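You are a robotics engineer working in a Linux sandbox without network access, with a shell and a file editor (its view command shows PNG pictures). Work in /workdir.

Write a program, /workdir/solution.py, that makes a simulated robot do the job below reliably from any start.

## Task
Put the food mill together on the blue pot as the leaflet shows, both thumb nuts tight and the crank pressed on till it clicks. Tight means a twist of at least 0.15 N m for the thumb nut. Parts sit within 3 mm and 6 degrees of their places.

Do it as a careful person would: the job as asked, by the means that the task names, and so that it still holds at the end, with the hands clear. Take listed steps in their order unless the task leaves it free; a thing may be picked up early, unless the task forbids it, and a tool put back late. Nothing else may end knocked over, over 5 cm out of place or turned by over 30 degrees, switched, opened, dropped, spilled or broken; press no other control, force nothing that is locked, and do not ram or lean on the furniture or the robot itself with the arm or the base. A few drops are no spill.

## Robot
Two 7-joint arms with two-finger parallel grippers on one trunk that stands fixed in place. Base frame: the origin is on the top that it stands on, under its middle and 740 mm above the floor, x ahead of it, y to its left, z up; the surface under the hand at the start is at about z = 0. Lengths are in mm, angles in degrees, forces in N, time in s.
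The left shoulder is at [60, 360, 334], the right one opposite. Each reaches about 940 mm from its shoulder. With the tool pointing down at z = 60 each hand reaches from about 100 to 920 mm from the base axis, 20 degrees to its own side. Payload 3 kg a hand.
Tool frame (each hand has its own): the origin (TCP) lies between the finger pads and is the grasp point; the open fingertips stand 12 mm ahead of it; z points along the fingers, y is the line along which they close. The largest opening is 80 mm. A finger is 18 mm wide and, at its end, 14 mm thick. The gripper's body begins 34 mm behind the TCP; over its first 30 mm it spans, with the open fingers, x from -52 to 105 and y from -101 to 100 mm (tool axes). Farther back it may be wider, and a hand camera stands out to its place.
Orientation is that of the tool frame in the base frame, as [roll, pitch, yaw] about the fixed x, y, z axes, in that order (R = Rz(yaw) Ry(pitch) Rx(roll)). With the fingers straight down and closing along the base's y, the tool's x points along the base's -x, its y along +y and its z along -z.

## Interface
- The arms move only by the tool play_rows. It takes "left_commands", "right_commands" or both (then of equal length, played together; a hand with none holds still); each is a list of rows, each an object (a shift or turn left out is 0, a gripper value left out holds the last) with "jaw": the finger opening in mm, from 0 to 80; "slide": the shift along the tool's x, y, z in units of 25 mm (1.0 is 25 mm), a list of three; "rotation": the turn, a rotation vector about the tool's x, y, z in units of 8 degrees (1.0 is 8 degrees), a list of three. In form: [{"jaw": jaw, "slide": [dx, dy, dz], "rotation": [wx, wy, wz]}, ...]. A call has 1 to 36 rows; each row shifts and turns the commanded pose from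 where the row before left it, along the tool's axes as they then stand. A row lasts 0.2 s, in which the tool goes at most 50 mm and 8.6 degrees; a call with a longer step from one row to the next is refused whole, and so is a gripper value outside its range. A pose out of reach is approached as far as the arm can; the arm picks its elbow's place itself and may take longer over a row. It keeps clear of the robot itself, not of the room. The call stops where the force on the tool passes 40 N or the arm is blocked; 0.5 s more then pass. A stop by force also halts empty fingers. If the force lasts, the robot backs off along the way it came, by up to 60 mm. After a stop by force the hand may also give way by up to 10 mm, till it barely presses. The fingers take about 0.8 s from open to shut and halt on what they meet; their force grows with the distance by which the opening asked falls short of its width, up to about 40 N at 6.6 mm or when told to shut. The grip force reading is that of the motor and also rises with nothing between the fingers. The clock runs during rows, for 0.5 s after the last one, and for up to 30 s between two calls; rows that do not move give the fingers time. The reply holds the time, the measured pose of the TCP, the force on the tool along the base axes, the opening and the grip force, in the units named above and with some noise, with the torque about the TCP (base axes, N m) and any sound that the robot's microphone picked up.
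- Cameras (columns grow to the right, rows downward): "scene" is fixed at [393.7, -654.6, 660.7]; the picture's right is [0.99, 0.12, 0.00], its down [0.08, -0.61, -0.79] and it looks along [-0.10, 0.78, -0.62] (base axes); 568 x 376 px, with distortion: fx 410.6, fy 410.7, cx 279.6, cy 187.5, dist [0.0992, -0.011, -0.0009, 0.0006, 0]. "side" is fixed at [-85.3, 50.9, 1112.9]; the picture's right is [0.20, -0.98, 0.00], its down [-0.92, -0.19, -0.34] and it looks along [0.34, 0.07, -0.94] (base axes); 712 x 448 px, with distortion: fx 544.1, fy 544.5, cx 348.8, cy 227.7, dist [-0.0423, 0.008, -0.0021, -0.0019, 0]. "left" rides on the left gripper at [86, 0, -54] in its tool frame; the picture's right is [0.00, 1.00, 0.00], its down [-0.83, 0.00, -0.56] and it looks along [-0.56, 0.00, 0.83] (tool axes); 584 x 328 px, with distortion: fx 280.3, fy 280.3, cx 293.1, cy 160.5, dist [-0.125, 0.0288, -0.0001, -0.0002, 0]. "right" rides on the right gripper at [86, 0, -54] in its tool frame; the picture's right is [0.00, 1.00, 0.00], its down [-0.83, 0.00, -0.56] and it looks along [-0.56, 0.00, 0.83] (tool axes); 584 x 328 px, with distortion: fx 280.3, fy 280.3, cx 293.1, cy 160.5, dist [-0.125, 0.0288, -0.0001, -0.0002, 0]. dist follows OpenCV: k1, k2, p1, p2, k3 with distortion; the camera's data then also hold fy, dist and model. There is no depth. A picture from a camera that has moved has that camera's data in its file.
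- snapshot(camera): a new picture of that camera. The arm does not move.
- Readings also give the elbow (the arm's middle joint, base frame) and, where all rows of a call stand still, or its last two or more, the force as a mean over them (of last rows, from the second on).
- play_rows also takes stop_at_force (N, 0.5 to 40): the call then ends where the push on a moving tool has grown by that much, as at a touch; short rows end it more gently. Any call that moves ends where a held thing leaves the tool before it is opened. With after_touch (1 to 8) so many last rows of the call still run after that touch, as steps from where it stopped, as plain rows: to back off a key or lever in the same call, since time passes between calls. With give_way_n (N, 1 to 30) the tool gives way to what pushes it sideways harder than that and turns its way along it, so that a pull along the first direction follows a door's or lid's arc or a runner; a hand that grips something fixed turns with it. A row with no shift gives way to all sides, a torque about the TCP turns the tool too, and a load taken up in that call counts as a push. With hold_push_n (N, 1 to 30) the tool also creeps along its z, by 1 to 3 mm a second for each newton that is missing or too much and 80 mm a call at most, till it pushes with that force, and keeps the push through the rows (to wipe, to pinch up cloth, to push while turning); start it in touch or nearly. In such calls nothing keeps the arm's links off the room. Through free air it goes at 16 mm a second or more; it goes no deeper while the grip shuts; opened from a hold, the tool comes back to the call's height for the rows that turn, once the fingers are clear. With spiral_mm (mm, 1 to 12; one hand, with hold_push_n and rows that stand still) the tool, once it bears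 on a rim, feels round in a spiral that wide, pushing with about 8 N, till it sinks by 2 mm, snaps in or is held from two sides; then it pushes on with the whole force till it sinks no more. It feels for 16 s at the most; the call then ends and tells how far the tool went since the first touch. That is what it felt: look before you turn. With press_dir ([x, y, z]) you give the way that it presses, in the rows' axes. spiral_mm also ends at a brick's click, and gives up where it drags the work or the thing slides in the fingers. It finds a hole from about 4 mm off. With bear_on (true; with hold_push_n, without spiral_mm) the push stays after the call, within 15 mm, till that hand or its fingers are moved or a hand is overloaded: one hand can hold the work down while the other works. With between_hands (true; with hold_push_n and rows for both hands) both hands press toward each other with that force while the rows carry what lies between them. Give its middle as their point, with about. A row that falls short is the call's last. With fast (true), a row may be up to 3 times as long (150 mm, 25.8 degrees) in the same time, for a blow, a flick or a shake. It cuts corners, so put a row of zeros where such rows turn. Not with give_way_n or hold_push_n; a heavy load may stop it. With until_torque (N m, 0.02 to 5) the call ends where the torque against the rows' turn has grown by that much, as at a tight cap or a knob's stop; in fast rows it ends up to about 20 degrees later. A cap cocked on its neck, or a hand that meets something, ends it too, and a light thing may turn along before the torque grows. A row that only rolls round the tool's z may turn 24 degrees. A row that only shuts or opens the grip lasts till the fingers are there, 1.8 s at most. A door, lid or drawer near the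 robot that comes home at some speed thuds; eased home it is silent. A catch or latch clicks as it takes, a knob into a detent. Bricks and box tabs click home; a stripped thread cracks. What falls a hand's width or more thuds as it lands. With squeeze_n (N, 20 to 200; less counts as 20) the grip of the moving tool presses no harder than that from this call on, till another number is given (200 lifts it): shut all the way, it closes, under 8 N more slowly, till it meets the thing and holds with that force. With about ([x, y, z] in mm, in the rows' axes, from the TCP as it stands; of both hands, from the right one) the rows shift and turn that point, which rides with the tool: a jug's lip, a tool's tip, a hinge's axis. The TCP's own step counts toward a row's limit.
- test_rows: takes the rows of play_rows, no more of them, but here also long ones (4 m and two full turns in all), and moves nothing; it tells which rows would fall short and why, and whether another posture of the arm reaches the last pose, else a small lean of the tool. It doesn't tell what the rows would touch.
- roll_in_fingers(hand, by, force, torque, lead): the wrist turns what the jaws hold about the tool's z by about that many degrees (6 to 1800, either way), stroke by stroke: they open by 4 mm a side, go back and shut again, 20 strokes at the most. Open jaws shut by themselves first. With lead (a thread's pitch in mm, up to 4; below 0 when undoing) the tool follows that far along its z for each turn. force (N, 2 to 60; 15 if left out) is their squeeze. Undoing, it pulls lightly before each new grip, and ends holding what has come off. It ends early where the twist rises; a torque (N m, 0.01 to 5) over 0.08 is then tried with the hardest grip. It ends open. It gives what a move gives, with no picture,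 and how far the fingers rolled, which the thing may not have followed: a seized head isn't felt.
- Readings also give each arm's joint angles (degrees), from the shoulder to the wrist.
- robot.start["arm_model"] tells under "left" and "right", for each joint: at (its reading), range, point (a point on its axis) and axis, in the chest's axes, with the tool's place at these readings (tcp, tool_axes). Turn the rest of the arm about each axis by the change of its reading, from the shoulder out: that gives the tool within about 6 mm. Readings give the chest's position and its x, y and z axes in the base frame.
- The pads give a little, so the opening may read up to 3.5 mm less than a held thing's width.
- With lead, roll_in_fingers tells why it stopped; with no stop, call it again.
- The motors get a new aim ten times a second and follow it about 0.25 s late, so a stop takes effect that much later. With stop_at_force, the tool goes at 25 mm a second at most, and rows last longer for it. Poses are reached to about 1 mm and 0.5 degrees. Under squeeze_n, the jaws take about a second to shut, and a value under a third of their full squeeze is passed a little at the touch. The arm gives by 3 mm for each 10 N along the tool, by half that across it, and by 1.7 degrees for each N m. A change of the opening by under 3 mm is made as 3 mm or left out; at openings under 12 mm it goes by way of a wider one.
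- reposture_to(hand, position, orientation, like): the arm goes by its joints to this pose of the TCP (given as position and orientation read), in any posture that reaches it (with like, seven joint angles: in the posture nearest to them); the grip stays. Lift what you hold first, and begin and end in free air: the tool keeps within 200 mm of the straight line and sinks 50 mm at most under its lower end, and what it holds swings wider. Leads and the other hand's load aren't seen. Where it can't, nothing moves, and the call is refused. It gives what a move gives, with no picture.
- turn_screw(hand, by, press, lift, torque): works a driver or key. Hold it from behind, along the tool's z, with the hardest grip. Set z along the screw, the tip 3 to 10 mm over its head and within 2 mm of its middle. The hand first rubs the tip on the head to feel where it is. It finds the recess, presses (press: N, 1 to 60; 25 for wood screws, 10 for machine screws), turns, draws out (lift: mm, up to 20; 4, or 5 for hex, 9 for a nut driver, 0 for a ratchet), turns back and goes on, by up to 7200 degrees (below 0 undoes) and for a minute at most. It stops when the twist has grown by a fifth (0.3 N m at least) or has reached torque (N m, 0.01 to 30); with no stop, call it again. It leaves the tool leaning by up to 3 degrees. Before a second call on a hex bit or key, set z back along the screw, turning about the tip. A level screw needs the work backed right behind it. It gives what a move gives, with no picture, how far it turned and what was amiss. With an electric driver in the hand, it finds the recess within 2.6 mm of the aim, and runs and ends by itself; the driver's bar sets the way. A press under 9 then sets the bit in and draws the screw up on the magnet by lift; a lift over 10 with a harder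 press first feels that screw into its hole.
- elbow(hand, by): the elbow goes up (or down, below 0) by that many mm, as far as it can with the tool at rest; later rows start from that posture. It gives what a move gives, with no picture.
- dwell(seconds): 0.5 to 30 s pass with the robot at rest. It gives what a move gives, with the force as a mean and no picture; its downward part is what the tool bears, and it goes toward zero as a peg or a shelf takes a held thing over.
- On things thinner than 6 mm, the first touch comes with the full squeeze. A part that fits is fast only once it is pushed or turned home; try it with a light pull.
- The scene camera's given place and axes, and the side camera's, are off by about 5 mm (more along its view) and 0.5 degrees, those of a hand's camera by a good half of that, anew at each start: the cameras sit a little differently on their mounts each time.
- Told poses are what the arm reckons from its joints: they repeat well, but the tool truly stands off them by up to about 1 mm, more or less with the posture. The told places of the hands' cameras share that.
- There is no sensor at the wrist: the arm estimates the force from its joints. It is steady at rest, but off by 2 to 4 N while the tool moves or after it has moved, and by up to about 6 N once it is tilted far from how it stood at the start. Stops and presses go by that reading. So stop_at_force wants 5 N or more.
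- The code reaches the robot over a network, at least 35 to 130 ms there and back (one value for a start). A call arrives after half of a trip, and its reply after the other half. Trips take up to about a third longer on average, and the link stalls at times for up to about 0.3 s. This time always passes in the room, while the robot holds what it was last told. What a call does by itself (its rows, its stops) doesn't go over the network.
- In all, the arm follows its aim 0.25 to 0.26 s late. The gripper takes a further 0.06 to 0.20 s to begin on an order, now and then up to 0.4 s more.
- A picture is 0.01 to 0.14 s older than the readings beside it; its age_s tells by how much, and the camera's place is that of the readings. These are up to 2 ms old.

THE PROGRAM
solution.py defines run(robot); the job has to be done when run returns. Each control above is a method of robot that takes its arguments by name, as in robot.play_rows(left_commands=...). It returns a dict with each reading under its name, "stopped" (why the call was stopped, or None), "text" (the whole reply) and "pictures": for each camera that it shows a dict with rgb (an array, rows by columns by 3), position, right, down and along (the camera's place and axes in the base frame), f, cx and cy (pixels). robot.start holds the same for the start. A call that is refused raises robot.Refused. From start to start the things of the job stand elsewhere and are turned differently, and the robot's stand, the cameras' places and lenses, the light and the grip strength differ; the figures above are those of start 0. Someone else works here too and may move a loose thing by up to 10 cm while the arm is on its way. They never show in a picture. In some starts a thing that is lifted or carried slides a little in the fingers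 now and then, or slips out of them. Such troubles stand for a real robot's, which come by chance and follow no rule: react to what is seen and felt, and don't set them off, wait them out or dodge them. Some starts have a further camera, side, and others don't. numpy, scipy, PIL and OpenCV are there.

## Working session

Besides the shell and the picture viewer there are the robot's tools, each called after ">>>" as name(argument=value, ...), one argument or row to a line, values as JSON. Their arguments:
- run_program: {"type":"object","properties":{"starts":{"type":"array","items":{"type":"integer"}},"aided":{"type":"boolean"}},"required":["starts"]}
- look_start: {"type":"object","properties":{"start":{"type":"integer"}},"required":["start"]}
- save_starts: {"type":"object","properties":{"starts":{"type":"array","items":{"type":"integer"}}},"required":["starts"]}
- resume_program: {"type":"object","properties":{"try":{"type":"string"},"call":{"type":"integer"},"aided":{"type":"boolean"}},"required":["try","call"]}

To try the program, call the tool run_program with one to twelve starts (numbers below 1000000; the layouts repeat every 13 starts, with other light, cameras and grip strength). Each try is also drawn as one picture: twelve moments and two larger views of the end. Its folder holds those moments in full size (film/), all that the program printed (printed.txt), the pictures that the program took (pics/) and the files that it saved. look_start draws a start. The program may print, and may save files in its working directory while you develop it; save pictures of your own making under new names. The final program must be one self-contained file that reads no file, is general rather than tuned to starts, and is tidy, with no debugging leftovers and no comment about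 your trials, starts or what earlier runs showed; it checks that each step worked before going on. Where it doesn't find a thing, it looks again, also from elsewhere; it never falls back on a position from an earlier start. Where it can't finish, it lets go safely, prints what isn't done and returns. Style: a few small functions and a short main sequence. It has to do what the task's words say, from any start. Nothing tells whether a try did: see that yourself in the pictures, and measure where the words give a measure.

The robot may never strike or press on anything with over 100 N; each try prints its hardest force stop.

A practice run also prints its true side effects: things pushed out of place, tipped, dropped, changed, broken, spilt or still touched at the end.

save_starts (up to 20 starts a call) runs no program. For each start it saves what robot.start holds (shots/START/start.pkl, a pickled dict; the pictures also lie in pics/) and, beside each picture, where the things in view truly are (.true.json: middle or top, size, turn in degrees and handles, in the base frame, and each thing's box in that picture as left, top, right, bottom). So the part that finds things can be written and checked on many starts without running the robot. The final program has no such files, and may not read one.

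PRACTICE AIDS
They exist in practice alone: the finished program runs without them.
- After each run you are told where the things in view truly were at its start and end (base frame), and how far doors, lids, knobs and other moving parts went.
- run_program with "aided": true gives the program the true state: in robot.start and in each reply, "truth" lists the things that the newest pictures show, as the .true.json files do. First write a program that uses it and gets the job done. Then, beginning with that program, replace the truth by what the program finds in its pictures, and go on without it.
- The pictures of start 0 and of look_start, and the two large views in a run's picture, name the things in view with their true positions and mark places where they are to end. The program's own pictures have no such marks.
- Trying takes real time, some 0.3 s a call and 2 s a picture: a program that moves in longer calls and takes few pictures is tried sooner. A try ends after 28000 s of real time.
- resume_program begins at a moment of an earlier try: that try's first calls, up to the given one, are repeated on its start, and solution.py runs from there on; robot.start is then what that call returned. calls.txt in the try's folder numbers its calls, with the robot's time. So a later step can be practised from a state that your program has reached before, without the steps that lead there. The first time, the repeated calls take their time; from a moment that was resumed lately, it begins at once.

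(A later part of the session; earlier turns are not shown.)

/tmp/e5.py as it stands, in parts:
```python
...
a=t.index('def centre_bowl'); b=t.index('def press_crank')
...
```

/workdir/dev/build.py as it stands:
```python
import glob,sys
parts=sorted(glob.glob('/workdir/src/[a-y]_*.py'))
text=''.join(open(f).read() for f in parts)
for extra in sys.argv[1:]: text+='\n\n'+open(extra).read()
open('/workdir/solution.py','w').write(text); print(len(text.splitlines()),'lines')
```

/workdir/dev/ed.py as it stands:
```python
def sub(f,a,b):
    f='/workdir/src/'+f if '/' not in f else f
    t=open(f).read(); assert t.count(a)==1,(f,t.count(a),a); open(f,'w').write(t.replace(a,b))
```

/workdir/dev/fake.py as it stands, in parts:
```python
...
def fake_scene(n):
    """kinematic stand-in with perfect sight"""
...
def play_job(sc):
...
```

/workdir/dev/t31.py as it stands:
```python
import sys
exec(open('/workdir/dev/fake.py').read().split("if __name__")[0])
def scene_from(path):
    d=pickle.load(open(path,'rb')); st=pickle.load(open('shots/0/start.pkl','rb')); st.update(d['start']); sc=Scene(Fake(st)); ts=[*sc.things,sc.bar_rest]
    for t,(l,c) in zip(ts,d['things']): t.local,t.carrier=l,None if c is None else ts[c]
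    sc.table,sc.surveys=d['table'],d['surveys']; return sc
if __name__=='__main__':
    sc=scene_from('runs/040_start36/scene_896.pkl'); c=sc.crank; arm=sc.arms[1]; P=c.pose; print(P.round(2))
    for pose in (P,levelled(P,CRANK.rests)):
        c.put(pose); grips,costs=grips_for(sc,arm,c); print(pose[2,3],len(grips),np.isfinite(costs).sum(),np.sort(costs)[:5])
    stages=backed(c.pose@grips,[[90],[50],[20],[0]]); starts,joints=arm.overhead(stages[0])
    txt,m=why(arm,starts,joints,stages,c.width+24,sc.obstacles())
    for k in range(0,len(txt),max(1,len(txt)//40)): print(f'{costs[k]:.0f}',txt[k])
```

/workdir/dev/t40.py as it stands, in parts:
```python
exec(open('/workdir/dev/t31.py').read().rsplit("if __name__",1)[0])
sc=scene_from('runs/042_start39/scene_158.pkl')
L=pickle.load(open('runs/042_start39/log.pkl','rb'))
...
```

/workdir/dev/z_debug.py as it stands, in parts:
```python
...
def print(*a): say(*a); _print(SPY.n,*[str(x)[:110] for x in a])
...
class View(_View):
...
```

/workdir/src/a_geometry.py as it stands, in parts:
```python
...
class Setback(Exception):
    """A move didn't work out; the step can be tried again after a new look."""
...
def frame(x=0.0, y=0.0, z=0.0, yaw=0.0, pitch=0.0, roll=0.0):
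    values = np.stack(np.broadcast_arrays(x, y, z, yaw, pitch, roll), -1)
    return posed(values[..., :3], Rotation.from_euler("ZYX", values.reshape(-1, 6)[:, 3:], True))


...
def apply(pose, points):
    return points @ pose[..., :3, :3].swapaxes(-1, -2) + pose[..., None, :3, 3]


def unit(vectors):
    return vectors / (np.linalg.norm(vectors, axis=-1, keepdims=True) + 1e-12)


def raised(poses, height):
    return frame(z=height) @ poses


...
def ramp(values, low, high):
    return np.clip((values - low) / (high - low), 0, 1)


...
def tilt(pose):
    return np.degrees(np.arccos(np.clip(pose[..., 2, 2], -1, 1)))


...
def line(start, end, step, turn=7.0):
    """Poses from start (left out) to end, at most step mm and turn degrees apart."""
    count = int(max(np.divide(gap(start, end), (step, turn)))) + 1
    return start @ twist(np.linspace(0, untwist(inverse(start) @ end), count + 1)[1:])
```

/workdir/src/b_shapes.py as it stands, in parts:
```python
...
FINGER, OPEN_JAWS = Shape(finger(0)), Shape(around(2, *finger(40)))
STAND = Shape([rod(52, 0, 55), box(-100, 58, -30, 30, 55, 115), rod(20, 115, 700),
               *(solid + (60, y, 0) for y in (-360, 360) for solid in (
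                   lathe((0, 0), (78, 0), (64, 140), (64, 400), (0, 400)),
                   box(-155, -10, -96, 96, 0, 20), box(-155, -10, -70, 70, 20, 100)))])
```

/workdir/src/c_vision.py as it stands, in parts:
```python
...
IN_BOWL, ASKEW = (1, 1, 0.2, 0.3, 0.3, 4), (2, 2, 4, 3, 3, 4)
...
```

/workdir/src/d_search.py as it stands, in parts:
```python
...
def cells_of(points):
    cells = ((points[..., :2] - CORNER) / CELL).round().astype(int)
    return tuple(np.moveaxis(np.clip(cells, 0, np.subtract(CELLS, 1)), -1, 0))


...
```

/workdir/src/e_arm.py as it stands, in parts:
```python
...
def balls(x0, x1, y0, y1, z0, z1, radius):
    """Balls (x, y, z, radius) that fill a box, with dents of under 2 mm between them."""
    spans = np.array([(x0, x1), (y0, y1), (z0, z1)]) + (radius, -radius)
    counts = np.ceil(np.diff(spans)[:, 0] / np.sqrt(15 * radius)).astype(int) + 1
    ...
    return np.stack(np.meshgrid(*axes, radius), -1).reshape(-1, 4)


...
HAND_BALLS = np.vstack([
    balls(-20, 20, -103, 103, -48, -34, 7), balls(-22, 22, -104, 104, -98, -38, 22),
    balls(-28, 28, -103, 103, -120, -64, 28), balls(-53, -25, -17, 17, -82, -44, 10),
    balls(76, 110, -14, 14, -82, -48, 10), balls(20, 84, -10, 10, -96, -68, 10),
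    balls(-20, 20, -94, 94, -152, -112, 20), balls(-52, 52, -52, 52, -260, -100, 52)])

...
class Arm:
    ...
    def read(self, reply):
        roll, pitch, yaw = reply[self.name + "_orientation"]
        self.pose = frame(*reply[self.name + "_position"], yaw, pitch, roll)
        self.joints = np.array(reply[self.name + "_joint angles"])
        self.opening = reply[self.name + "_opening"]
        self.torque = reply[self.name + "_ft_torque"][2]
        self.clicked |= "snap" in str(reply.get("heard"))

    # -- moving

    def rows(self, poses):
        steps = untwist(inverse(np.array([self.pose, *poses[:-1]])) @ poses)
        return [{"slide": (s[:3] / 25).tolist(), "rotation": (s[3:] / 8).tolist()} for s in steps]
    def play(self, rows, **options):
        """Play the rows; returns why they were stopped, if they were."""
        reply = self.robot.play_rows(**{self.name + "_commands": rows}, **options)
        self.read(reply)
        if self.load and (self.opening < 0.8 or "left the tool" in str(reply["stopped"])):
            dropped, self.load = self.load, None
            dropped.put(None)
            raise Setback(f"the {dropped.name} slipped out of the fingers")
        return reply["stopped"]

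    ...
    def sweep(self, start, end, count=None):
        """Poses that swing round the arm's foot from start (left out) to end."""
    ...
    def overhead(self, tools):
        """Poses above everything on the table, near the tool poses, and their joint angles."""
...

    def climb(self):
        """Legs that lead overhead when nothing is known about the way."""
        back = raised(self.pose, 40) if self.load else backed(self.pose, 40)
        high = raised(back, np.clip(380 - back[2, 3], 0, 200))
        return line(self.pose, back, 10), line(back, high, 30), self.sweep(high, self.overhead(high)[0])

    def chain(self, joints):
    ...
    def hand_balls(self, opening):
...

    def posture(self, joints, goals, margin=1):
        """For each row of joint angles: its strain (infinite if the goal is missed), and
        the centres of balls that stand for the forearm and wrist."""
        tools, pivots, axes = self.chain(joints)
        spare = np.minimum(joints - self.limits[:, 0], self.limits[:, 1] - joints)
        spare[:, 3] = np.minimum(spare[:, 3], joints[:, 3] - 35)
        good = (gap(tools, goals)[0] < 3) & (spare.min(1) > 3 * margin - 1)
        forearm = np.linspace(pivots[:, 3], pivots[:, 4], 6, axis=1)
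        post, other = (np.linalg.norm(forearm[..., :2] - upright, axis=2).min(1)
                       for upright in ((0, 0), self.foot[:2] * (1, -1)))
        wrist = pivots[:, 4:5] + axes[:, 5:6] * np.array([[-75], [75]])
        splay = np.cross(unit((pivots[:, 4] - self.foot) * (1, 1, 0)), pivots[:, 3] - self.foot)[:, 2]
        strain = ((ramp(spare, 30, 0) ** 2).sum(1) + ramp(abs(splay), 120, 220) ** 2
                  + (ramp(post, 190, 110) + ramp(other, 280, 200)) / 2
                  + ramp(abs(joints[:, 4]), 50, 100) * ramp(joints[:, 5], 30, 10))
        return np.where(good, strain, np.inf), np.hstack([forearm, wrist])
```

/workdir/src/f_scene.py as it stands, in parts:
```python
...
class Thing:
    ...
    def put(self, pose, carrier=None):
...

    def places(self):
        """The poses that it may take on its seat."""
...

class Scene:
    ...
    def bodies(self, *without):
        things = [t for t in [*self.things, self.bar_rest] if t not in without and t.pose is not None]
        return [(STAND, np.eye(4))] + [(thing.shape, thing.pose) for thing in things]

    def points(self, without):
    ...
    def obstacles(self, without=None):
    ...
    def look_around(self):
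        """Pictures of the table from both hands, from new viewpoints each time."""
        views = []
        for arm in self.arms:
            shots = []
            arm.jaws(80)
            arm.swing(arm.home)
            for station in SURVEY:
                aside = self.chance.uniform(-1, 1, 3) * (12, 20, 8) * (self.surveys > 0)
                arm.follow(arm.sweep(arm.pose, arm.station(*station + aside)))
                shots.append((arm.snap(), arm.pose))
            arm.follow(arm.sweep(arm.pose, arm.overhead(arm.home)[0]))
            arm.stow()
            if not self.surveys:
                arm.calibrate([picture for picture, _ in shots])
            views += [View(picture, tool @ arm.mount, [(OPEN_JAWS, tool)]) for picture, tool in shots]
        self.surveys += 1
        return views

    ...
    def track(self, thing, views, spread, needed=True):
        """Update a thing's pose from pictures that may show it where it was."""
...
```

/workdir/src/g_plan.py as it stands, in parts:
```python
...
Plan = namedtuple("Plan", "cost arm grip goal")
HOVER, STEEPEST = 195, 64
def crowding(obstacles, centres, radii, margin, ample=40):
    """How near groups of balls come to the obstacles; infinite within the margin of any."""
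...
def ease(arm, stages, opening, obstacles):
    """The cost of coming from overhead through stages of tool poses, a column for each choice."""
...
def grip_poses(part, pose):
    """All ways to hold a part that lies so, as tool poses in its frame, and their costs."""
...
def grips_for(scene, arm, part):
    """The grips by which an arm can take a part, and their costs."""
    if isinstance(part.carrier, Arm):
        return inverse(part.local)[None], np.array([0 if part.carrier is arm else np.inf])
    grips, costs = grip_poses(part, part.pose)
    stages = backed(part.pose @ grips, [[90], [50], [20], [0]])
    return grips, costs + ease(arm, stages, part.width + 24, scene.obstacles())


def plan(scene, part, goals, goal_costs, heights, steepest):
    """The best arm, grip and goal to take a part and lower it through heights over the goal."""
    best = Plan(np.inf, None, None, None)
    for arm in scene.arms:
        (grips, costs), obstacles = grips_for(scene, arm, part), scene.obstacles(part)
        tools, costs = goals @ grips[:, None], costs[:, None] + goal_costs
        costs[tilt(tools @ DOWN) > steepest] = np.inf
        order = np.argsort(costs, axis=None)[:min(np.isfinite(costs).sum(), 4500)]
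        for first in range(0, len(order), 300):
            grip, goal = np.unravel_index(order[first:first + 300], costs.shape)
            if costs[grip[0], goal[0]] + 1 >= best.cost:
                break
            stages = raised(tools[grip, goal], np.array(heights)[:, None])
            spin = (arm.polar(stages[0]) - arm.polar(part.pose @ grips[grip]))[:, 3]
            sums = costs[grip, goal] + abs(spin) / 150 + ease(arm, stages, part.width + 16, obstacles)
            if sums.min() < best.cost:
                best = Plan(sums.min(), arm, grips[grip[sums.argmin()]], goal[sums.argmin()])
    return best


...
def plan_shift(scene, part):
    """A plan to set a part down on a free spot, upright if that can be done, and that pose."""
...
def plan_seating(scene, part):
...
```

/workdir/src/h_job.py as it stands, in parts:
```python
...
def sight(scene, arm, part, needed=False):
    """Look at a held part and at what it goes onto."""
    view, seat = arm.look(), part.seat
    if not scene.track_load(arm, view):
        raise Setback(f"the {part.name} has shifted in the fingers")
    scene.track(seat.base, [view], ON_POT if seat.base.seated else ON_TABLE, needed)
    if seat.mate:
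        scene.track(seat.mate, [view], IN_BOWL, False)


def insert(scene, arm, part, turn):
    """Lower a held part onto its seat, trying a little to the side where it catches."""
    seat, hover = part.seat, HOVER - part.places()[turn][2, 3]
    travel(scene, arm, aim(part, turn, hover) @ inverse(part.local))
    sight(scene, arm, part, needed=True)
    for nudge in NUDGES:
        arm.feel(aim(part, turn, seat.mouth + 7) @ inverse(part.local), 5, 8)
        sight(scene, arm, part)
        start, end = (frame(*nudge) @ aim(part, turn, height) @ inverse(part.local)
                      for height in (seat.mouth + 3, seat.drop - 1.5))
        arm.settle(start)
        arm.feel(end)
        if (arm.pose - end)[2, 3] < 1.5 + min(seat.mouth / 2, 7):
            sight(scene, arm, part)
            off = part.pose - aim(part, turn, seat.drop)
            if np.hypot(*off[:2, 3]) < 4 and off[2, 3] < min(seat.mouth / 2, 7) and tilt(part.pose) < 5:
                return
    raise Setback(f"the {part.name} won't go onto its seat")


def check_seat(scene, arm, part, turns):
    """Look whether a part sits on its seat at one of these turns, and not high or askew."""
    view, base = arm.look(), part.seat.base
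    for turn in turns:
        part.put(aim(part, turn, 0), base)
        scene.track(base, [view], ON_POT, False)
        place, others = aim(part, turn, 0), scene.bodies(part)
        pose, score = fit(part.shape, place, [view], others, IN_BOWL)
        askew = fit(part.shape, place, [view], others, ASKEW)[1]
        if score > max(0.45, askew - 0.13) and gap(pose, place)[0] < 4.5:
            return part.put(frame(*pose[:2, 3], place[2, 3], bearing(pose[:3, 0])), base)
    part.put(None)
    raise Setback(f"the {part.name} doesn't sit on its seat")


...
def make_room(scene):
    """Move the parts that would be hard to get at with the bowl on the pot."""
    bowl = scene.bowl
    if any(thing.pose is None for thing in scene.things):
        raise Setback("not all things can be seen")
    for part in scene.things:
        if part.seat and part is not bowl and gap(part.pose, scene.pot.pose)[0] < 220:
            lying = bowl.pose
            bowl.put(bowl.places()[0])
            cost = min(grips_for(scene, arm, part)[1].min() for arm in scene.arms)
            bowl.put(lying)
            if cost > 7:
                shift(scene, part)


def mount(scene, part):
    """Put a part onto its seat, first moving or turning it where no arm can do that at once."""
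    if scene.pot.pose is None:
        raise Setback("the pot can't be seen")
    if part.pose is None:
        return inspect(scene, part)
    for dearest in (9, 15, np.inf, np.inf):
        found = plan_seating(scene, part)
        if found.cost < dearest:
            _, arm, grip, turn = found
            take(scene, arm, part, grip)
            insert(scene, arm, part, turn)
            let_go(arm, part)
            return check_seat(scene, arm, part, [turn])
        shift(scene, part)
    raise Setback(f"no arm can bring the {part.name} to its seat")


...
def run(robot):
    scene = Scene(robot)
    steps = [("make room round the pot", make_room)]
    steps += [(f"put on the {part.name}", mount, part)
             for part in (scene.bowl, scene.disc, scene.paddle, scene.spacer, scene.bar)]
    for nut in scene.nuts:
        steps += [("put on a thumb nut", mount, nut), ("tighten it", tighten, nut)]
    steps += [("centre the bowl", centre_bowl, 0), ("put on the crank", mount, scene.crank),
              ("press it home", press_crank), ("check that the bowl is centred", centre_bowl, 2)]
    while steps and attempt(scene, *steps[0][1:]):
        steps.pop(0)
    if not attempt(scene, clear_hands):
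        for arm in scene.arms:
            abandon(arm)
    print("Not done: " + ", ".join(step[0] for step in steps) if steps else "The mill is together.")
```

```bash
cd /workdir && export OMP_NUM_THREADS=1 OPENBLAS_NUM_THREADS=1 && rm -rf src_bak4 && cp -r src src_bak4 && cat dev/ed.py && cat dev/fake.py && python - <<'E'
import sys; sys.path.insert(0,'dev')
from ed import sub
sub('src/e_arm.py',"""    balls(-20, 20, -94, 94, -152, -112, 20), balls(-52, 52, -52, 52, -260, -100, 52)])""",
"""    balls(-20, 20, -94, 94, -152, -112, 20), balls(-50, 50, -50, 50, -133, -101, 16),
    balls(-52, 52, -52, 52, -260, -100, 52)])""")
sub('src/e_arm.py',"""        self.clicked |= "snap" in str(reply.get("heard"))
""","""        self.clicked |= "snap" in str(reply.get("heard"))
        if self.load and (self.opening < 0.8 or "left the tool" in str(reply["stopped"])):
            dropped, self.load = self.load, None
            dropped.put(None)
            raise Setback(f"the {dropped.name} slipped out of the fingers")
""")
sub('src/e_arm.py',"""        self.read(reply)
        if self.load and (self.opening < 0.8 or "left the tool" in str(reply["stopped"])):
            dropped, self.load = self.load, None
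            dropped.put(None)
            raise Setback(f"the {dropped.name} slipped out of the fingers")
        return""","""        self.read(reply)
        return""")
sub('src/g_plan.py',"""    return grips, costs + ease(arm, stages, part.width + 24, scene.obstacles())
""","""    costs += ease(arm, stages, part.width + 24, scene.obstacles())
    fine = np.isfinite(costs)
    hand = apply(stages[:, fine], HAND_BALLS[:, :3])
    costs[fine] += 10 * crowding(scene.obstacles(part), hand, HAND_BALLS[:, 3], 2, 14).max(0)
    return grips, costs
""")
sub('src/h_job.py',"scene.track(seat.mate, [view], IN_BOWL, False)","scene.track(seat.mate, [view], IN_BOWL)")
sub('src/h_job.py',"max(0.45, askew - 0.13)","max(0.5, askew - 0.13)")
sub('src/h_job.py',"""
             for part in (scene.bowl""","""
              for part in (scene.bowl""")
E
cat src/a_geometry.py | sed -n 1,101p
```

```text
def sub(f,a,b):
    f='/workdir/src/'+f if '/' not in f else f
    t=open(f).read(); assert t.count(a)==1,(f,t.count(a),a); open(f,'w').write(t.replace(a,b))
exec(open('/workdir/dev/bundle.py').read())
import json
NAMES={'leaflet':'leaflet','pot':'enamel pot','bowl':'mill bowl','sieve disc':'sieve disc','paddle':'mill paddle','spacer':'spacer sleeve','cross bar':'cross bar','thumb nut':'thumb nut','crank':'mill crank'}
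class Fake:
    Refused=KeyError
    def __init__(s,start): s.start=start
def fake_scene(n):
    """kinematic stand-in with perfect sight"""
    d=survey_data(100+(n-9)%13) if (n-9)%13<12 else None
    if d is None:
        st=pickle.load(open(f'shots/{n}/start.pkl','rb')); th={}
        for f in glob.glob(f'/workdir/shots/{n}/pics/*.true.json'):
            for t in json.load(open(f))['things']: th[(t['name'],tuple(t['centre']))]=t
        truth=list(th.values())
    else: st,truth=d['start'],d['truth']
    sc=Scene(Fake(st)); left=list(truth)
    for t in sc.things:
        k=next(x for x in left if x['name']==NAMES[t.name]); left.remove(k); t.put(truth_pose(k))
    sc.bar_rest.put(raised(sc.bar.pose,-14)); sc.surveys=1
    L=sc.leaflet.pose
    try: sc.table=pickle.load(open('v/tables.pkl','rb'))[n]
    except Exception: sc.table=np.zeros(CELLS,bool); sc.table[55:260,90:410]=True
    return sc
def _follow(self,poses,*a,**k):
    for p in poses:
        for q in line(self.pose,p,40,9):
            self.joints=self.solve(self.solve(self.joints[None],q[None]),q[None])[0]
        self.pose=p
    if not np.isfinite(self.posture(self.joints[None],self.pose[None])[0][0]): print('    !! short',self.name,self.pose[:3,3],self.joints)
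Arm.follow=_follow
def _reposture(s,T,j):
    if s.load and VERB: print('    (overhead carry)',s.load.name)
    j=np.array(j,float)[None]
    for i in range(3): j=s.solve(j,T[None])
    s.joints=j[0]; s.pose=T
Arm.reposture=_reposture
def why(arm,starts,joints,stages,opening,obs):
    for tools in arm.sweep(starts,stages[0],8): joints=arm.solve(joints,tools)
    out=[[] for _ in joints]
    for tools in stages:
        joints=arm.solve(arm.solve(joints,tools),tools); c,links=arm.posture(joints,tools); B=arm.hand_balls(opening)
        rl=(obs.query(links)[0]-56).min(1); C=apply(tools,B[:,:3]); rh=obs.query(C)[0]-B[:,3]; rt=(C[...,2]-B[:,3]).min(1)
        for k in range(len(joints)): out[k].append((c[k],rl[k],rh[k].min(),rt[k],rh[k].argmin()))
    return [f'{desc(arm,stages[-1][k])} strain {max(x[0] for x in o):.1f} links {min(x[1] for x in o):.0f} hand {min(x[2] for x in o):.0f} at {B[min(o,key=lambda x:x[2])[4]].round()} table {min(x[3] for x in o):.0f} j {joints[k].round()}' for k,o in enumerate(out)],np.array([min(min(x[1],x[2],x[3]) for x in o) for o in out])
Arm.feel=lambda s,g,step=2,force=6:(s.follow([g]),False)[1]
def _jaws(s,o):
    if o>0: s.load=None
    s.opening=min(o,80) if o>0 else getattr(s,'expect',0)
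Arm.jaws=_jaws; Arm.look=lambda s:None
Scene.track=lambda *a,**k:None; Scene.track_load=lambda *a:True
_grasp=grasp
def grasp(arm,part,grip): arm.expect=part.width; _grasp(arm,part,grip)
def check_seat(scene,arm,part,turn): part.put(aim(part,turn[0],0),part.seat.base)
def desc(arm,T): p=arm.polar(T); return f'(r{p[1]:.0f} z{p[2]:.0f} s{p[3]:.0f} l{p[4]:.0f})'
_plan=plan
def plan(scene,part,goals,*a):
    t=time.time(); p=_plan(scene,part,goals,*a)
    if VERB and (p.cost>6 or len(goals)>20): print('   ',part.name,'seat' if len(goals)<20 else 'shift',f'{time.time()-t:.1f}s',None if p.arm is None else f'{p.cost:.1f} {p.arm.name} {desc(p.arm,part.pose@p.grip)} -> {desc(p.arm,goals[p.goal]@p.grip)}')
    return p
VERB=True
def play_job(sc):
    for arm in sc.arms:
        for leg in arm.climb(): arm.follow(leg)
    clear_hands(sc)
    try: make_room(sc)
    except Setback as e: print('    SETBACK',e)
    for part in (sc.bowl,sc.disc,sc.paddle,sc.spacer,sc.bar,*sc.nuts,sc.crank):
        try:
            clear_hands(sc); [a.tried.clear() for a in sc.arms]
            if part is sc.crank:
                f=plan(sc,sc.bowl,sc.bowl.pose[None],np.zeros(1),(45,0),47); approach(sc,f.arm,sc.bowl,f.grip); clear_hands(sc)
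            mount(sc,part)
            if part in sc.nuts:
                clear_hands(sc); arm,st=plan_stroke(sc,part.places()[0][:3,3]+(0,0,9),40,28); (len(st)<28 or tilt(st[0]@DOWN)>1) and print('    stroke',arm.name,len(st)*8,desc(arm,st[0])); arm.jaws(40); travel(sc,arm,raised(st[len(st)//2],50))
        except Setback as e:
            print('    SETBACK',e); part.put(part.places()[0],part.seat.base)
            for arm in sc.arms:
                arm.load=None
                for leg in arm.climb(): arm.follow(leg)
if __name__=='__main__':
    for n in map(int,sys.argv[1:]): print('layout',n); play_job(fake_scene(n))
"""Assembles the food mill on the blue pot, as the leaflet shows.

Every part has a small 3-D model. The hand cameras find the parts by fitting
these models to their pictures, a planner picks an arm and a grip that reach both
the part and its place, and each step is checked by touch and by sight.
Lengths are in mm, angles in degrees, poses are 4 x 4 matrices in the base frame.
"""
import contextlib
import itertools
from collections import namedtuple

import cv2
import numpy as np
from scipy import ndimage
from scipy.spatial import cKDTree
from scipy.spatial.transform import Rotation


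class Setback(Exception):
    """A move didn't work out; the step can be tried again after a new look."""


# ---------------------------------------------------------------- poses

DOWN = np.diag([-1.0, 1.0, -1.0, 1.0])


def posed(shifts, rotations):
    poses = np.tile(np.eye(4), (*shifts.shape[:-1], 1, 1))
    poses[..., :3, :3] = rotations.as_matrix().reshape(*shifts.shape, 3)
    poses[..., :3, 3] = shifts
    return poses


def frame(x=0.0, y=0.0, z=0.0, yaw=0.0, pitch=0.0, roll=0.0):
    values = np.stack(np.broadcast_arrays(x, y, z, yaw, pitch, roll), -1)
    return posed(values[..., :3], Rotation.from_euler("ZYX", values.reshape(-1, 6)[:, 3:], True))


def twist(vectors):
    """Poses from shifts and rotation vectors, six numbers each."""
    return posed(vectors[..., :3], Rotation.from_rotvec(vectors.reshape(-1, 6)[:, 3:], True))


def untwist(poses):
    turns = Rotation.from_matrix(poses.reshape(-1, 4, 4)[:, :3, :3]).as_rotvec(True)
    return np.concatenate([poses[..., :3, 3], turns.reshape(*poses.shape[:-2], 3)], -1)


def inverse(pose):
    return np.linalg.inv(pose)


def apply(pose, points):
    return points @ pose[..., :3, :3].swapaxes(-1, -2) + pose[..., None, :3, 3]


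def unit(vectors):
    return vectors / (np.linalg.norm(vectors, axis=-1, keepdims=True) + 1e-12)


def raised(poses, height):
    return frame(z=height) @ poses


def backed(tools, distance):
    return tools @ frame(z=np.negative(distance))


def gap(a, b):
    """Distance and angle between poses."""
    step = untwist(inverse(a) @ b)
    return np.linalg.norm(step[..., :3], axis=-1), np.linalg.norm(step[..., 3:], axis=-1)


def ramp(values, low, high):
    return np.clip((values - low) / (high - low), 0, 1)


def wrap(angle):
    return (angle + 180) % 360 - 180


def bearing(vector):
    return np.degrees(np.arctan2(vector[..., 1], vector[..., 0]))


def tilt(pose):
    return np.degrees(np.arccos(np.clip(pose[..., 2, 2], -1, 1)))


def levelled(pose, rests):
    """The pose as it would be on the nearest of the rests."""
    rest = min(rests, key=lambda rest: np.linalg.norm((rest - pose)[2] * (20, 20, 20, 1)))
    return frame(*pose[:2, 3], 0, bearing(pose[:3, :3] @ rest[0, :3])) @ rest


def line(start, end, step, turn=7.0):
    """Poses from start (left out) to end, at most step mm and turn degrees apart."""
    count = int(max(np.divide(gap(start, end), (step, turn)))) + 1
    return start @ twist(np.linspace(0, untwist(inverse(start) @ end), count + 1)[1:])
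```

```bash
cd /workdir && export OMP_NUM_THREADS=1 OPENBLAS_NUM_THREADS=1 && (timeout 560 python -u dev/fake.py 0 1 2 3 4 5 6 > v/fa.txt 2>&1 & timeout 560 python -u dev/fake.py 7 8 9 10 11 12 > v/fb.txt 2>&1; wait); cat v/fa.txt v/fb.txt | cut -c1-130
```

```text
layout 0
    sieve disc seat 3.1s None
    sieve disc shift 2.5s 16.5 left (r495 z23 s47 l15) -> (r694 z23 s54 l15)
    (overhead carry) sieve disc
    paddle seat 9.4s 6.1 right (r325 z82 s-16 l30) -> (r523 z149 s-84 l30)
    spacer seat 7.8s 7.8 right (r538 z16 s-52 l15) -> (r523 z134 s-54 l15)
    cross bar seat 0.7s 20.8 right (r609 z26 s57 l8) -> (r523 z147 s6 l8)
    cross bar shift 1.0s 30.0 right (r609 z26 s57 l8) -> (r707 z15 s74 l8)
    cross bar seat 0.9s 7.9 right (r707 z16 s-106 l8) -> (r523 z151 s6 l8)
    thumb nut seat 21.8s 6.3 right (r483 z14 s34 l0) -> (r620 z164 s15 l0)
    (overhead carry) thumb nut
    stroke right 120 (r620 z161 s129 l-30)
    crank seat 0.3s None
    crank shift 0.6s 17.3 left (r394 z19 s-163 l-31) -> (r569 z32 s-126 l60)
layout 1
    (overhead carry) sieve disc
    crank seat 0.4s None
    crank shift 0.9s 25.8 left (r618 z19 s-205 l-31) -> (r635 z32 s-93 l60)
layout 2
    thumb nut shift 8.5s 23.6 left (r417 z19 s-106 l15) -> (r672 z19 s-120 l15)
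    crank seat 0.3s None
    crank shift 0.3s None
    crank shift 1.0s 23.8 left (r629 z18 s16 l14) -> (r615 z18 s-71 l14)
    crank seat 0.3s None
    crank shift 0.8s 23.5 left (r555 z19 s-69 l-31) -> (r551 z31 s-36 l60)
layout 3
    paddle seat 4.8s 8.6 right (r531 z82 s-117 l15) -> (r715 z149 s-66 l15)
    (overhead carry) paddle
    crank seat 0.2s None
    crank shift 0.5s 27.9 right (r728 z19 s-50 l-31) -> (r623 z32 s-112 l60)
    (overhead carry) crank
layout 4
    thumb nut seat 8.5s 8.4 right (r442 z19 s-91 l38) -> (r759 z168 s-98 l38)
    crank seat 1.2s None
    crank shift 1.2s None
    crank shift 2.9s 20.5 right (r557 z16 s-8 l1) -> (r563 z16 s-21 l1)
    crank seat 0.4s None
    crank shift 1.7s 25.3 right (r598 z19 s156 l-31) -> (r489 z31 s-113 l60)
layout 5
layout 7
    paddle seat 12.1s 6.0 right (r313 z82 s-24 l30) -> (r575 z149 s-58 l30)
    spacer seat 13.4s 9.8 right (r257 z17 s-9 l38) -> (r577 z135 s-48 l38)
    spacer shift 4.8s 6.7 left (r716 z14 s32 l0) -> (r440 z14 s46 l0)
    cross bar seat 0.7s 10.5 right (r510 z26 s57 l-15) -> (r575 z147 s22 l-15)
    cross bar shift 0.8s 18.8 left (r607 z26 s-43 l22) -> (r447 z15 s-27 l22)
    cross bar seat 0.3s 12.7 left (r451 z17 s-26 l38) -> (r222 z152 s-34 l38)
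    (overhead carry) cross bar
    (overhead carry) cross bar
    thumb nut seat 8.1s 9.7 right (r209 z19 s1 l45) -> (r667 z168 s-72 l45)
    thumb nut shift 4.2s 7.8 left (r541 z14 s-56 l0) -> (r440 z15 s-44 l0)
    thumb nut seat 24.2s 8.5 right (r472 z19 s-69 l45) -> (r667 z168 s-72 l45)
    stroke right 80 (r667 z161 s105 l-30)
    crank seat 0.3s None
    crank shift 0.3s None
    crank shift 0.9s 21.0 right (r331 z18 s-30 l16) -> (r484 z18 s-51 l16)
    crank seat 0.5s None
    crank shift 1.8s 18.6 left (r420 z19 s-137 l-31) -> (r412 z31 s-33 l60)
layout 8
    sieve disc shift 2.3s 25.3 left (r669 z23 s-39 l-15) -> (r610 z23 s21 l-15)
    (overhead carry) sieve disc
    thumb nut shift 15.3s 11.6 left (r687 z19 s54 l22) -> (r565 z19 s68 l22)
    spacer seat 2.0s 11.3 right (r195 z17 s-12 l45) -> (r343 z135 s-10 l45)
    spacer shift 2.5s 12.6 right (r196 z17 s-12 l53) -> (r560 z17 s-32 l53)
    cross bar seat 0.5s 7.4 right (r365 z26 s-90 l30) -> (r339 z147 s-30 l30)
    thumb nut seat 7.4s 8.2 right (r497 z19 s-15 l38) -> (r258 z168 s-1 l38)
    crank seat 0.3s None
    crank shift 1.0s None
    crank shift 0.9s 14.2 right (r380 z16 s117 l1) -> (r658 z16 s-6 l1)
    crank seat 0.4s None
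    crank shift 0.8s 12.7 left (r412 z19 s-111 l-31) -> (r398 z31 s-108 l60)
layout 9
    thumb nut shift 10.3s 11.7 right (r505 z19 s111 l15) -> (r425 z19 s-14 l15)
    cross bar seat 0.5s 7.8 right (r592 z26 s26 l30) -> (r561 z147 s-35 l30)
    crank seat 0.3s None
    crank shift 0.3s None
    crank shift 1.1s 20.8 left (r361 z16 s-56 l-1) -> (r467 z16 s-80 l-1)
    crank seat 0.4s None
    crank shift 2.0s 22.6 left (r408 z19 s-79 l-31) -> (r418 z31 s-126 l60)
layout 10
    sieve disc seat 8.0s None
    sieve disc shift 5.4s 9.4 right (r291 z23 s2 l30) -> (r510 z23 s12 l30)
    paddle seat 5.1s 6.6 right (r466 z82 s-11 l30) -> (r270 z149 s5 l30)
    cross bar seat 0.4s 8.5 right (r424 z26 s-78 l30) -> (r270 z147 s-15 l30)
    thumb nut seat 5.9s 8.7 left (r685 z17 s113 l45) -> (r661 z166 s108 l45)
    stroke left 120 (r662 z160 s-9 l-15)
    crank seat 0.2s None
    crank shift 0.2s None
    crank shift 0.6s 21.0 right (r292 z18 s111 l-14) -> (r537 z18 s-13 l-14)
    (overhead carry) crank
    (overhead carry) crank
    crank seat 0.4s None
    crank shift 1.6s 14.3 right (r567 z19 s164 l-31) -> (r561 z31 s37 l60)
layout 11
```

```bash
cd /workdir && export OMP_NUM_THREADS=1 OPENBLAS_NUM_THREADS=1 && python - <<'E'
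import sys; sys.path.insert(0,'dev')
from ed import sub
sub('src/g_plan.py','''    """The best arm, grip and goal to take a part and lower it through heights over the goal."""
    best = Plan(np.inf, None, None, None)
    for arm in scene.arms:
        (grips, costs), obstacles = grips_for(scene, arm, part), scene.obstacles(part)
        tools, costs = goals @ grips[:, None], costs[:, None] + goal_costs
''','''    """The best arm, grip and goal to take a part and lower it through heights over the goal.

    The plan's cost is what it takes beyond the easiest grip on the part.
    """
    best, obstacles = Plan(np.inf, None, None, None), scene.obstacles(part)
    choices = [grips_for(scene, arm, part) for arm in scene.arms]
    easiest = min(costs.min(initial=99) for _, costs in choices)
    for arm, (grips, costs) in zip(scene.arms, choices):
        tools, costs = goals @ grips[:, None], costs[:, None] + goal_costs - easiest
''')
sub('src/h_job.py',"for dearest in (9, 15, np.inf, np.inf):","for dearest in (8, 13, np.inf, np.inf):")
sub('src/h_job.py',"[1].min() for arm","[1].min(initial=99) for arm")
E
cat > dev/t43.py <<'E'
exec(open('/workdir/dev/t31.py').read().rsplit("if __name__",1)[0])
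sc=scene_from('runs/042_start39/scene_158.pkl')
arm=sc.arms[1]
T=frame(351.5,91.6,14,-10.5)@np.diag([1,-1,-1,1.])
B=arm.hand_balls(41); print(len(B),(sc.obstacles(sc.spacer).query(apply(T,B[:,:3]))[0]-B[:,3]).min())
# odd poses: no grips at all
for part,pose in ((sc.bar,frame(500,0,12,roll=90)),(sc.bar,frame(500,0,12,pitch=90)),(sc.bowl,frame(500,-200,60,roll=100)),(sc.disc,frame(500,-200,19,roll=180))):
    old=part.local,part.carrier
    part.put(pose)
    try: print(part.name,len(grip_poses(part,pose)[0]),plan_seating(sc,part)[:2]); print(plan_shift(sc,part)[0][:2])
    except Exception as e: print(type(e),e)
    part.local,part.carrier=old
E
python dev/t43.py; (nohup python -u dev/fake.py 0 2 4 5 6 1 3 > v/fa.txt 2>&1 &) ; (nohup python -u dev/fake.py 7 8 11 12 9 10 > v/fb.txt 2>&1 &); sleep 1
```

```text
247 -8.630053682206299
    cross bar seat 0.1s None
cross bar 0 (inf, None)
    cross bar shift 0.1s None
    cross bar shift 0.1s None
<class '__main__.Setback'> no arm can move the cross bar
    cross bar seat 0.3s None
cross bar 34 (inf, None)
    cross bar shift 0.3s None
    cross bar shift 0.3s None
<class '__main__.Setback'> no arm can move the cross bar
    bowl seat 0.1s None
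bowl 0 (inf, None)
    bowl shift 0.1s None
<class '__main__.Setback'> no arm can move the bowl
    sieve disc seat 0.1s None
sieve disc 0 (inf, None)
    sieve disc shift 0.1s None
<class '__main__.Setback'> no arm can move the sieve disc
```

```bash
cd /workdir && cat src/d_search.py; awk 'length>100{print FILENAME":"FNR": "length}' src/*.py; python -m pyflakes --version 2>&1 | head -1
```

```text
# ---------------------------------------------------------------- searching the table

CELL, LEVEL, CORNER, CELLS = 4.0, 8.0, np.array([-200.0, -1000.0]), (340, 500)


def colours(view):
    """How far each pixel has a colour, judged against the wooden top; "any" is all but wood."""
    tones = np.log(view.rgb.clip(0) + 8)
    wooden = (-np.diff(tones) > (0.08, 0.15)).all(-1) & (view.valid > 0)
    tones -= np.median(tones[wooden], 0) if wooden.mean() > 0.03 else np.log([180, 143, 96])
    light, cold, red = tones.mean(-1), tones[..., 2] - tones[..., 0], tones[..., 0] - tones[..., 1]
    pale, blue, dark = ramp(cold, 0.2, 0.45), ramp(cold, 0.85, 1.2), ramp(-light, 0.3, 0.7)
    return {"any": np.max([pale, ramp(-light, 0.55, 1.0), ramp(abs(red), 0.25, 0.45)], 0), "blue": blue,
            "red": ramp(red, 0.4, 0.7), "dark": dark * pale, "grey": pale * (1 - blue) * (1 - dark)}


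def uncovered(view, bodies):
    """The pixels that none of the bodies cover."""
    mask = view.valid.copy()
    for shape, pose in [*bodies, *view.in_front]:
        faces = apply(pose, shape.faces)
        ahead = (apply(inverse(view.pose), faces)[..., 2] > 20).all(1)
        for face in view.project(faces[ahead]).round().astype(np.int32):
            cv2.fillConvexPoly(mask, face, 0)
    return cv2.erode(mask, np.ones((7, 7), np.uint8))


def cells_to_pixels(view, height):
    plane = [[0, CELL, CORNER[0]], [CELL, 0, CORNER[1]], [0, 0, height], [0, 0, 1]]
    return LENS @ inverse(view.pose)[:3] @ plane


def evidence(views, colour, bodies, table, top):
    """For each cell over the table: how much it shows as not wood, and in the colour."""
    sums = np.zeros((int(top / LEVEL + 1.5), *CELLS, 3), np.float32)
    for view in views:
        cues = colours(view)
        backed = cv2.warpPerspective(table.astype(np.uint8), cells_to_pixels(view, 0), CANVAS)
        image = np.dstack([cues["any"], cues[colour], backed]).astype(np.float32)
        image *= (backed * uncovered(view, bodies))[..., None]
        for level, layer in enumerate(sums):
            layer += cv2.warpPerspective(image, cells_to_pixels(view, level * LEVEL), CELLS[::-1],
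                                         flags=cv2.INTER_LINEAR | cv2.WARP_INVERSE_MAP)
    return (sums[..., :2] + (0.1, 0)) / (sums[..., 2:] + 0.3)


def table_top(views):
    """The cells of the wooden top."""
    wood = (evidence(views, "any", [], np.ones(CELLS), 0)[0, ..., 0] < 0.2).astype(np.uint8)
    patches = ndimage.label(cv2.morphologyEx(wood, cv2.MORPH_OPEN, np.ones((7, 7))))[0]
    largest = np.bincount(patches[patches > 0], minlength=2).argmax()
    hull = cv2.convexHull(np.argwhere(patches.T == largest).astype(np.int32))
    return cv2.fillConvexPoly(np.zeros(CELLS, np.uint8), hull, 1) > 0


def probes(shape, rest):
    """Points of a resting shape, points of its colour, and points of bare table round it."""
    ground = np.mgrid[-240:240:4, -240:240:4, 0:1].reshape(3, -1).T
    shadow = cKDTree(apply(rest, shape.points) * (1, 1, 0))
    bare = sample([ground[abs(shadow.query(ground, distance_upper_bound=20)[0] - 12) < 4]])
    groups = apply(rest, shape.samples), apply(rest, shape.painted), bare
    return [group[group[:, 2] < 140] for group in groups]


def cells_of(points):
    cells = ((points[..., :2] - CORNER) / CELL).round().astype(int)
    return tuple(np.moveaxis(np.clip(cells, 0, np.subtract(CELLS, 1)), -1, 0))


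def guesses(shape, views, bodies, table):
    """Places of a shape on the table with their ratings by colour, the likeliest first."""
    groups = [probes(shape, rest) for rest in shape.rests]
    cubes = evidence(views, shape.colour, bodies, table, np.vstack(sum(groups, []))[:, 2].max())
    free = table & (ndimage.maximum_filter(cubes[..., 0].max(0), 7) > 0.4)
    for other, pose in bodies:
        points = apply(pose, other.points)
        free[cells_of(points[points[:, 2] < 30])] = False
    cells, strides = np.argwhere(free), np.array([CELLS[1], 1, np.prod(CELLS)])
    origins, solid, coloured = cells @ strides[:2], cubes[..., 0] ** 2, cubes[..., 1].copy()
    ratings, poses = [], []
    for rest, group in zip(shape.rests, groups):
        for turn in frame(yaw=np.arange(0, 360 // shape.symmetry if tilt(rest) < 1 else 360, 6)):
            steps = [(apply(turn, g) / (CELL, CELL, LEVEL)).round() @ strides for g in group]
            body, painted, bare = (
                cube.take(origins + step.astype(int)[:, None], mode="clip").mean(0)
                for cube, step in zip((solid, coloured, solid), steps))
            best = np.argsort(bare - body - painted / 2)[:200]
            ratings.append((body + painted / 2 - bare)[best] - 0.1 * (tilt(rest) > 1))
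            poses.append(frame(*(CORNER + CELL * cells[best]).T) @ turn @ rest)
    ratings, poses = np.concatenate(ratings), np.concatenate(poses)
    while len(ratings):
        best = poses[ratings.argmax()]
        yield ratings.max(), best
        distances, angles = gap(best, poses)
        near = (distances < 20) & (np.linalg.norm((poses - best)[:, 2, :3], axis=1) < 0.1)
        ratings, poses = (ratings - 0.08 * near)[~near | (angles > 20)], poses[~near | (angles > 20)]


def best_views(shape, pose, views, bodies):
    """The nearest views that show the middle of a shape."""
    middle = apply(pose, shape.points).mean(0, keepdims=True)
    clear = [v for v in views if v.shows(middle) & ~v.hidden(middle, bodies + v.in_front)]
    return sorted(clear, key=lambda view: np.linalg.norm(view.pose[:3, 3] - middle))[:4]


def search(shape, views, bodies, table, last):
    """Where a shape lies, on the table or propped on a known body; None if it isn't seen."""
    found, hints = [], [] if last is None else [(0.7, levelled(last, shape.rests))]
    for rating, pose in [*hints, *itertools.islice(guesses(shape, views, bodies, table), 12)]:
        pose, score = fit(shape, pose, best_views(shape, pose, views, bodies), bodies, ON_TABLE)
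        found.append((rating, score, levelled(pose, shape.rests)))
        if len(found) >= 4 and max(item[1] for item in found) > 0.7:
            break
    if not found:
        return None
    rating, score, pose = max(found, key=lambda item: item[0] / 2 + item[1])
    free, views = pose, best_views(shape, pose, views, bodies)
    for _ in range(3 * (score < 0.62)):
        middle = frame(*apply(free, shape.points).mean(0))
        free, free_score = fit(shape, free, views, bodies, (4, 4, 4, 15, 15, 8), middle)
        if free_score > score + 0.07:
            pose, score = free, free_score - 0.07
    if rating / 2 + score < 0.75 or score < 0.45:
        return None
    alike = pose @ frame(yaw=np.arange(0, 360, 360 / shape.symmetry))
    return alike[0 if last is None else gap(alike, last)[1].argmin()]
src/d_search.py:15: 104
src/d_search.py:98: 101
src/e_arm.py:185: 104
src/e_arm.py:225: 102
src/f_scene.py:77: 102
src/f_scene.py:101: 102
src/g_plan.py:116: 102
src/h_job.py:150: 104
python3.13: No module named pyflakes
```

```bash
cd /workdir && sleep 560; cat v/fa.txt v/fb.txt | grep -v "crank" | cut -c1-130
```

```text
layout 0
    sieve disc seat 2.9s None
    sieve disc shift 2.4s 11.8 left (r495 z23 s47 l15) -> (r694 z23 s54 l15)
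    (overhead carry) sieve disc
    (overhead carry) thumb nut
    stroke right 120 (r620 z161 s129 l-30)
layout 2
    thumb nut shift 8.4s 8.4 left (r417 z19 s-106 l15) -> (r672 z19 s-120 l15)
layout 4
layout 5
layout 6
layout 1
    (overhead carry) sieve disc
layout 7
    spacer seat 13.0s 7.2 right (r257 z17 s-9 l38) -> (r577 z135 s-48 l38)
    cross bar seat 0.6s 8.1 right (r510 z26 s57 l-15) -> (r575 z147 s22 l-15)
    cross bar shift 0.7s 16.4 left (r607 z26 s-43 l22) -> (r447 z15 s-27 l22)
    cross bar seat 0.3s 9.2 left (r451 z17 s-26 l38) -> (r222 z152 s-34 l38)
    (overhead carry) cross bar
    (overhead carry) cross bar
    stroke right 80 (r667 z161 s105 l-30)
layout 8
    sieve disc shift 1.9s 10.0 left (r669 z23 s-39 l-15) -> (r610 z23 s21 l-15)
    (overhead carry) sieve disc
    thumb nut shift 13.5s 8.1 left (r687 z19 s54 l22) -> (r565 z19 s68 l22)
    thumb nut seat 7.3s 7.1 right (r497 z19 s-15 l38) -> (r258 z168 s-1 l38)
layout 11
layout 12
layout 9
    thumb nut shift 10.1s 7.5 right (r505 z19 s111 l15) -> (r425 z19 s-14 l15)
layout 10
    sieve disc seat 7.6s None
    sieve disc shift 5.2s 6.1 right (r291 z23 s2 l30) -> (r510 z23 s12 l30)
    cross bar seat 0.4s 7.3 right (r424 z26 s-78 l30) -> (r270 z147 s-15 l30)
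    stroke left 120 (r662 z160 s-9 l-15)
```

```bash
cd /workdir && export OMP_NUM_THREADS=1 OPENBLAS_NUM_THREADS=1 && pkill -f fake.py; python - <<'E'
import sys; sys.path.insert(0,'dev')
from ed import sub
sub('src/h_job.py',"for dearest in (8, 13, np.inf, np.inf):","for dearest in (9, 14, np.inf, np.inf):")
sub('src/d_search.py','''    return {"any": np.max([pale, ramp(-light, 0.55, 1.0), ramp(abs(red), 0.25, 0.45)], 0), "blue": blue,
            "red": ramp(red, 0.4, 0.7), "dark": dark * pale, "grey": pale * (1 - blue) * (1 - dark)}
''','''    return {"any": np.max([pale, ramp(-light, 0.55, 1.0), ramp(abs(red), 0.25, 0.45)], 0),
            "blue": blue, "red": ramp(red, 0.4, 0.7), "dark": dark * pale,
            "grey": pale * (1 - blue) * (1 - dark)}
''')
sub('src/d_search.py','''        ratings, poses = (ratings - 0.08 * near)[~near | (angles > 20)], poses[~near | (angles > 20)]
''','''        other = ~near | (angles > 20)
        ratings, poses = (ratings - 0.08 * near)[other], poses[other]
''')
sub('src/e_arm.py','''        return line(self.pose, back, 10), line(back, high, 30), self.sweep(high, self.overhead(high)[0])
''','''        above = self.overhead(high)[0]
        return line(self.pose, back, 10), line(back, high, 30), self.sweep(high, above)
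''')
sub('src/e_arm.py','''        splay = np.cross(unit((pivots[:, 4] - self.foot) * (1, 1, 0)), pivots[:, 3] - self.foot)[:, 2]
''','''        outward = unit((pivots[:, 4] - self.foot) * (1, 1, 0))
        splay = np.cross(outward, pivots[:, 3] - self.foot)[:, 2]
''')
sub('src/f_scene.py','''        things = [t for t in [*self.things, self.bar_rest] if t not in without and t.pose is not None]
        return [(STAND, np.eye(4))] + [(thing.shape, thing.pose) for thing in things]
''','''        things = [thing for thing in [*self.things, self.bar_rest] if thing not in without]
        return [(STAND, np.eye(4))] + [(t.shape, t.pose) for t in things if t.pose is not None]
''')
sub('src/f_scene.py','''            views += [View(picture, tool @ arm.mount, [(OPEN_JAWS, tool)]) for picture, tool in shots]
''','''            views += [View(shot, tool @ arm.mount, [(OPEN_JAWS, tool)]) for shot, tool in shots]
''')
sub('src/g_plan.py','''            sums = costs[grip, goal] + abs(spin) / 150 + ease(arm, stages, part.width + 16, obstacles)
''','''            sums = ease(arm, stages, part.width + 16, obstacles)
            sums += costs[grip, goal] + abs(spin) / 150
''')
sub('src/h_job.py','''            if np.hypot(*off[:2, 3]) < 4 and off[2, 3] < min(seat.mouth / 2, 7) and tilt(part.pose) < 5:
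''','''            if np.hypot(*off[:2, 3]) < 4 and off[2, 3] < caught and tilt(part.pose) < 5:
''')
sub('src/h_job.py',"[2, 3] < 1.5 + min(seat.mouth / 2, 7):","[2, 3] < caught + 1.5:")
sub('src/h_job.py','''    seat, hover = part.seat, HOVER - part.places()[turn][2, 3]
''','''    seat, hover = part.seat, HOVER - part.places()[turn][2, 3]
    caught = min(seat.mouth / 2, 7)
''')
E
awk 'length>100{print FILENAME":"FNR": "length}' src/*.py
cat > dev/t44.py <<'E'
exec(open('/workdir/dev/fake.py').read().split("if __name__")[0])
for n in range(13):
    sc=fake_scene(n); ts=sc.things; P=[apply(t.pose,t.shape.points)[:,:2] for t in ts]
    g=[]
    for i,t in enumerate(ts):
        tree=cKDTree(np.vstack([p for j,p in enumerate(P) if j!=i])); g.append(tree.query(P[i])[0].min())
    reach=[min(np.linalg.norm(t.pose[:2,3]-a.foot[:2]) for a in sc.arms) for t in ts]
    print(n,'gap',np.round(g).astype(int),'foot',np.round(reach).astype(int),'post',np.round([np.linalg.norm(t.pose[:2,3]) for t in ts]).astype(int).min())
print([t.name for t in ts])
E
python dev/t44.py
```

```text
0 gap [ 41  44 114  66  41  44  63  49  63  49] foot [654 245 318 225 542 348 325 449 397 395] post 130
1 gap [ 80  62 143  89  62  62  62  75  68  86] foot [640 395 289 367 447 290 195 248 561 395] post 158
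2 gap [ 39  33 132  47  44  33  44  39  47  65] foot [357 543 517 581 290 644 351 417 482 632] post 187
3 gap [114  98  98  65  71  65 100 100  71 114] foot [622 627 907 393 426 276 191 202 373 389] post 189
4 gap [ 82  69 118 109  45  50  45 108 109  82] foot [611 526 851 232 417 539 288 283 338 633] post 129
5 gap [60 82 60 49 27 53 27 49 51 73] foot [310 518 412 611 331 525 284 503 602 413] post 197
6 gap [44 46 63 46 53 99 53 44 73 67] foot [296 575 518 471 262 464 326 380 649 585] post 228
7 gap [ 56  55 132  55  56 102  54  54  85 115] foot [659 218 275 385 510 314 313 378 209 254] post 141
8 gap [ 83  19  67  58  56  56  84  19 107  74] foot [630 339 387 150 365 388 306 444 497 191] post 354
9 gap [ 57  31 115  67  49  29  29  31  67  49] foot [328 561 384 710 322 371 447 467 608 394] post 164
10 gap [63 41 63 75 57 75 84 41 57 63] foot [664 270 461 291 424 298 466 406 527 501] post 392
11 gap [ 48  82  74 103  64  80  64  48  88  82] foot [657 289 325 344 469 238 371 469 159 472] post 215
12 gap [ 42  44 103  71  42  85  85  48  60  44] foot [582 269 279 379 547 314 371 450 421 284] post 157
['leaflet', 'pot', 'bowl', 'sieve disc', 'cross bar', 'crank', 'paddle', 'thumb nut', 'thumb nut', 'spacer']
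```

```bash
cd /workdir && export OMP_NUM_THREADS=1 OPENBLAS_NUM_THREADS=1 && cat > dev/rand.py <<'E'
exec(open('/workdir/dev/fake.py').read().split("if __name__")[0])
def shuffled(seed):
    rng=np.random.default_rng(seed); sc=fake_scene(seed%13)
    small=[sc.disc,sc.crank,sc.paddle,*sc.nuts,sc.spacer]; big=[sc.pot,sc.bowl,sc.bar]
    spots=np.array([t.pose[:2,3] for t in [*small,sc.bar]]); old={t:t.pose for t in big+small}
    for t in big+small: t.put(None)
    sc.bar_rest.put(None)
    for t in big+small:
        tree=cKDTree(sc.points(t)[:,:2])
        for k in range(3000):
            if t in big: xy=old[t][:2,3]+rng.uniform(-35,35,2); yaw=rng.uniform(-15,15) if t is sc.bar else rng.uniform(0,360)
            else: xy=spots[rng.integers(len(spots))]+rng.uniform(-90,90,2); yaw=rng.uniform(0,360)
            P=frame(*xy,0,yaw)@frame(*-old[t][:2,3])@old[t]
            foot=min(np.linalg.norm(xy-a.foot[:2]) for a in sc.arms); pts=apply(P,t.shape.points)[:,:2]
            if tree.query(pts)[0].min()>25 and (t in big or 160<foot<720) and np.linalg.norm(xy)>130 and sc.table[cells_of(pts)].all(): break
        else: P=old[t]
        t.put(P)
        if t is sc.bar: sc.bar_rest.put(raised(P,-14))
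    return sc
if __name__=='__main__':
    for n in range(int(sys.argv[1]),int(sys.argv[2])): print('layout',n,n%13); play_job(shuffled(n))
E
python dev/build.py dev/z_debug.py && (nohup nice python -u dev/rand.py 0 26 > v/ra.txt 2>&1 &) ; (nohup nice python -u dev/rand.py 26 52 > v/rb.txt 2>&1 &); sleep 45; cat v/ra.txt v/rb.txt
```

```text
1527 lines
layout 0 0
layout 26 0
    crank shift 0.3s None
    crank shift 0.7s 15.1 right (r313 z18 s-34 l16) -> (r433 z18 s-61 l16)
    sieve disc seat 2.9s None
    sieve disc shift 2.1s 10.3 left (r524 z23 s33 l8) -> (r572 z23 s14 l8)
    (overhead carry) sieve disc
```

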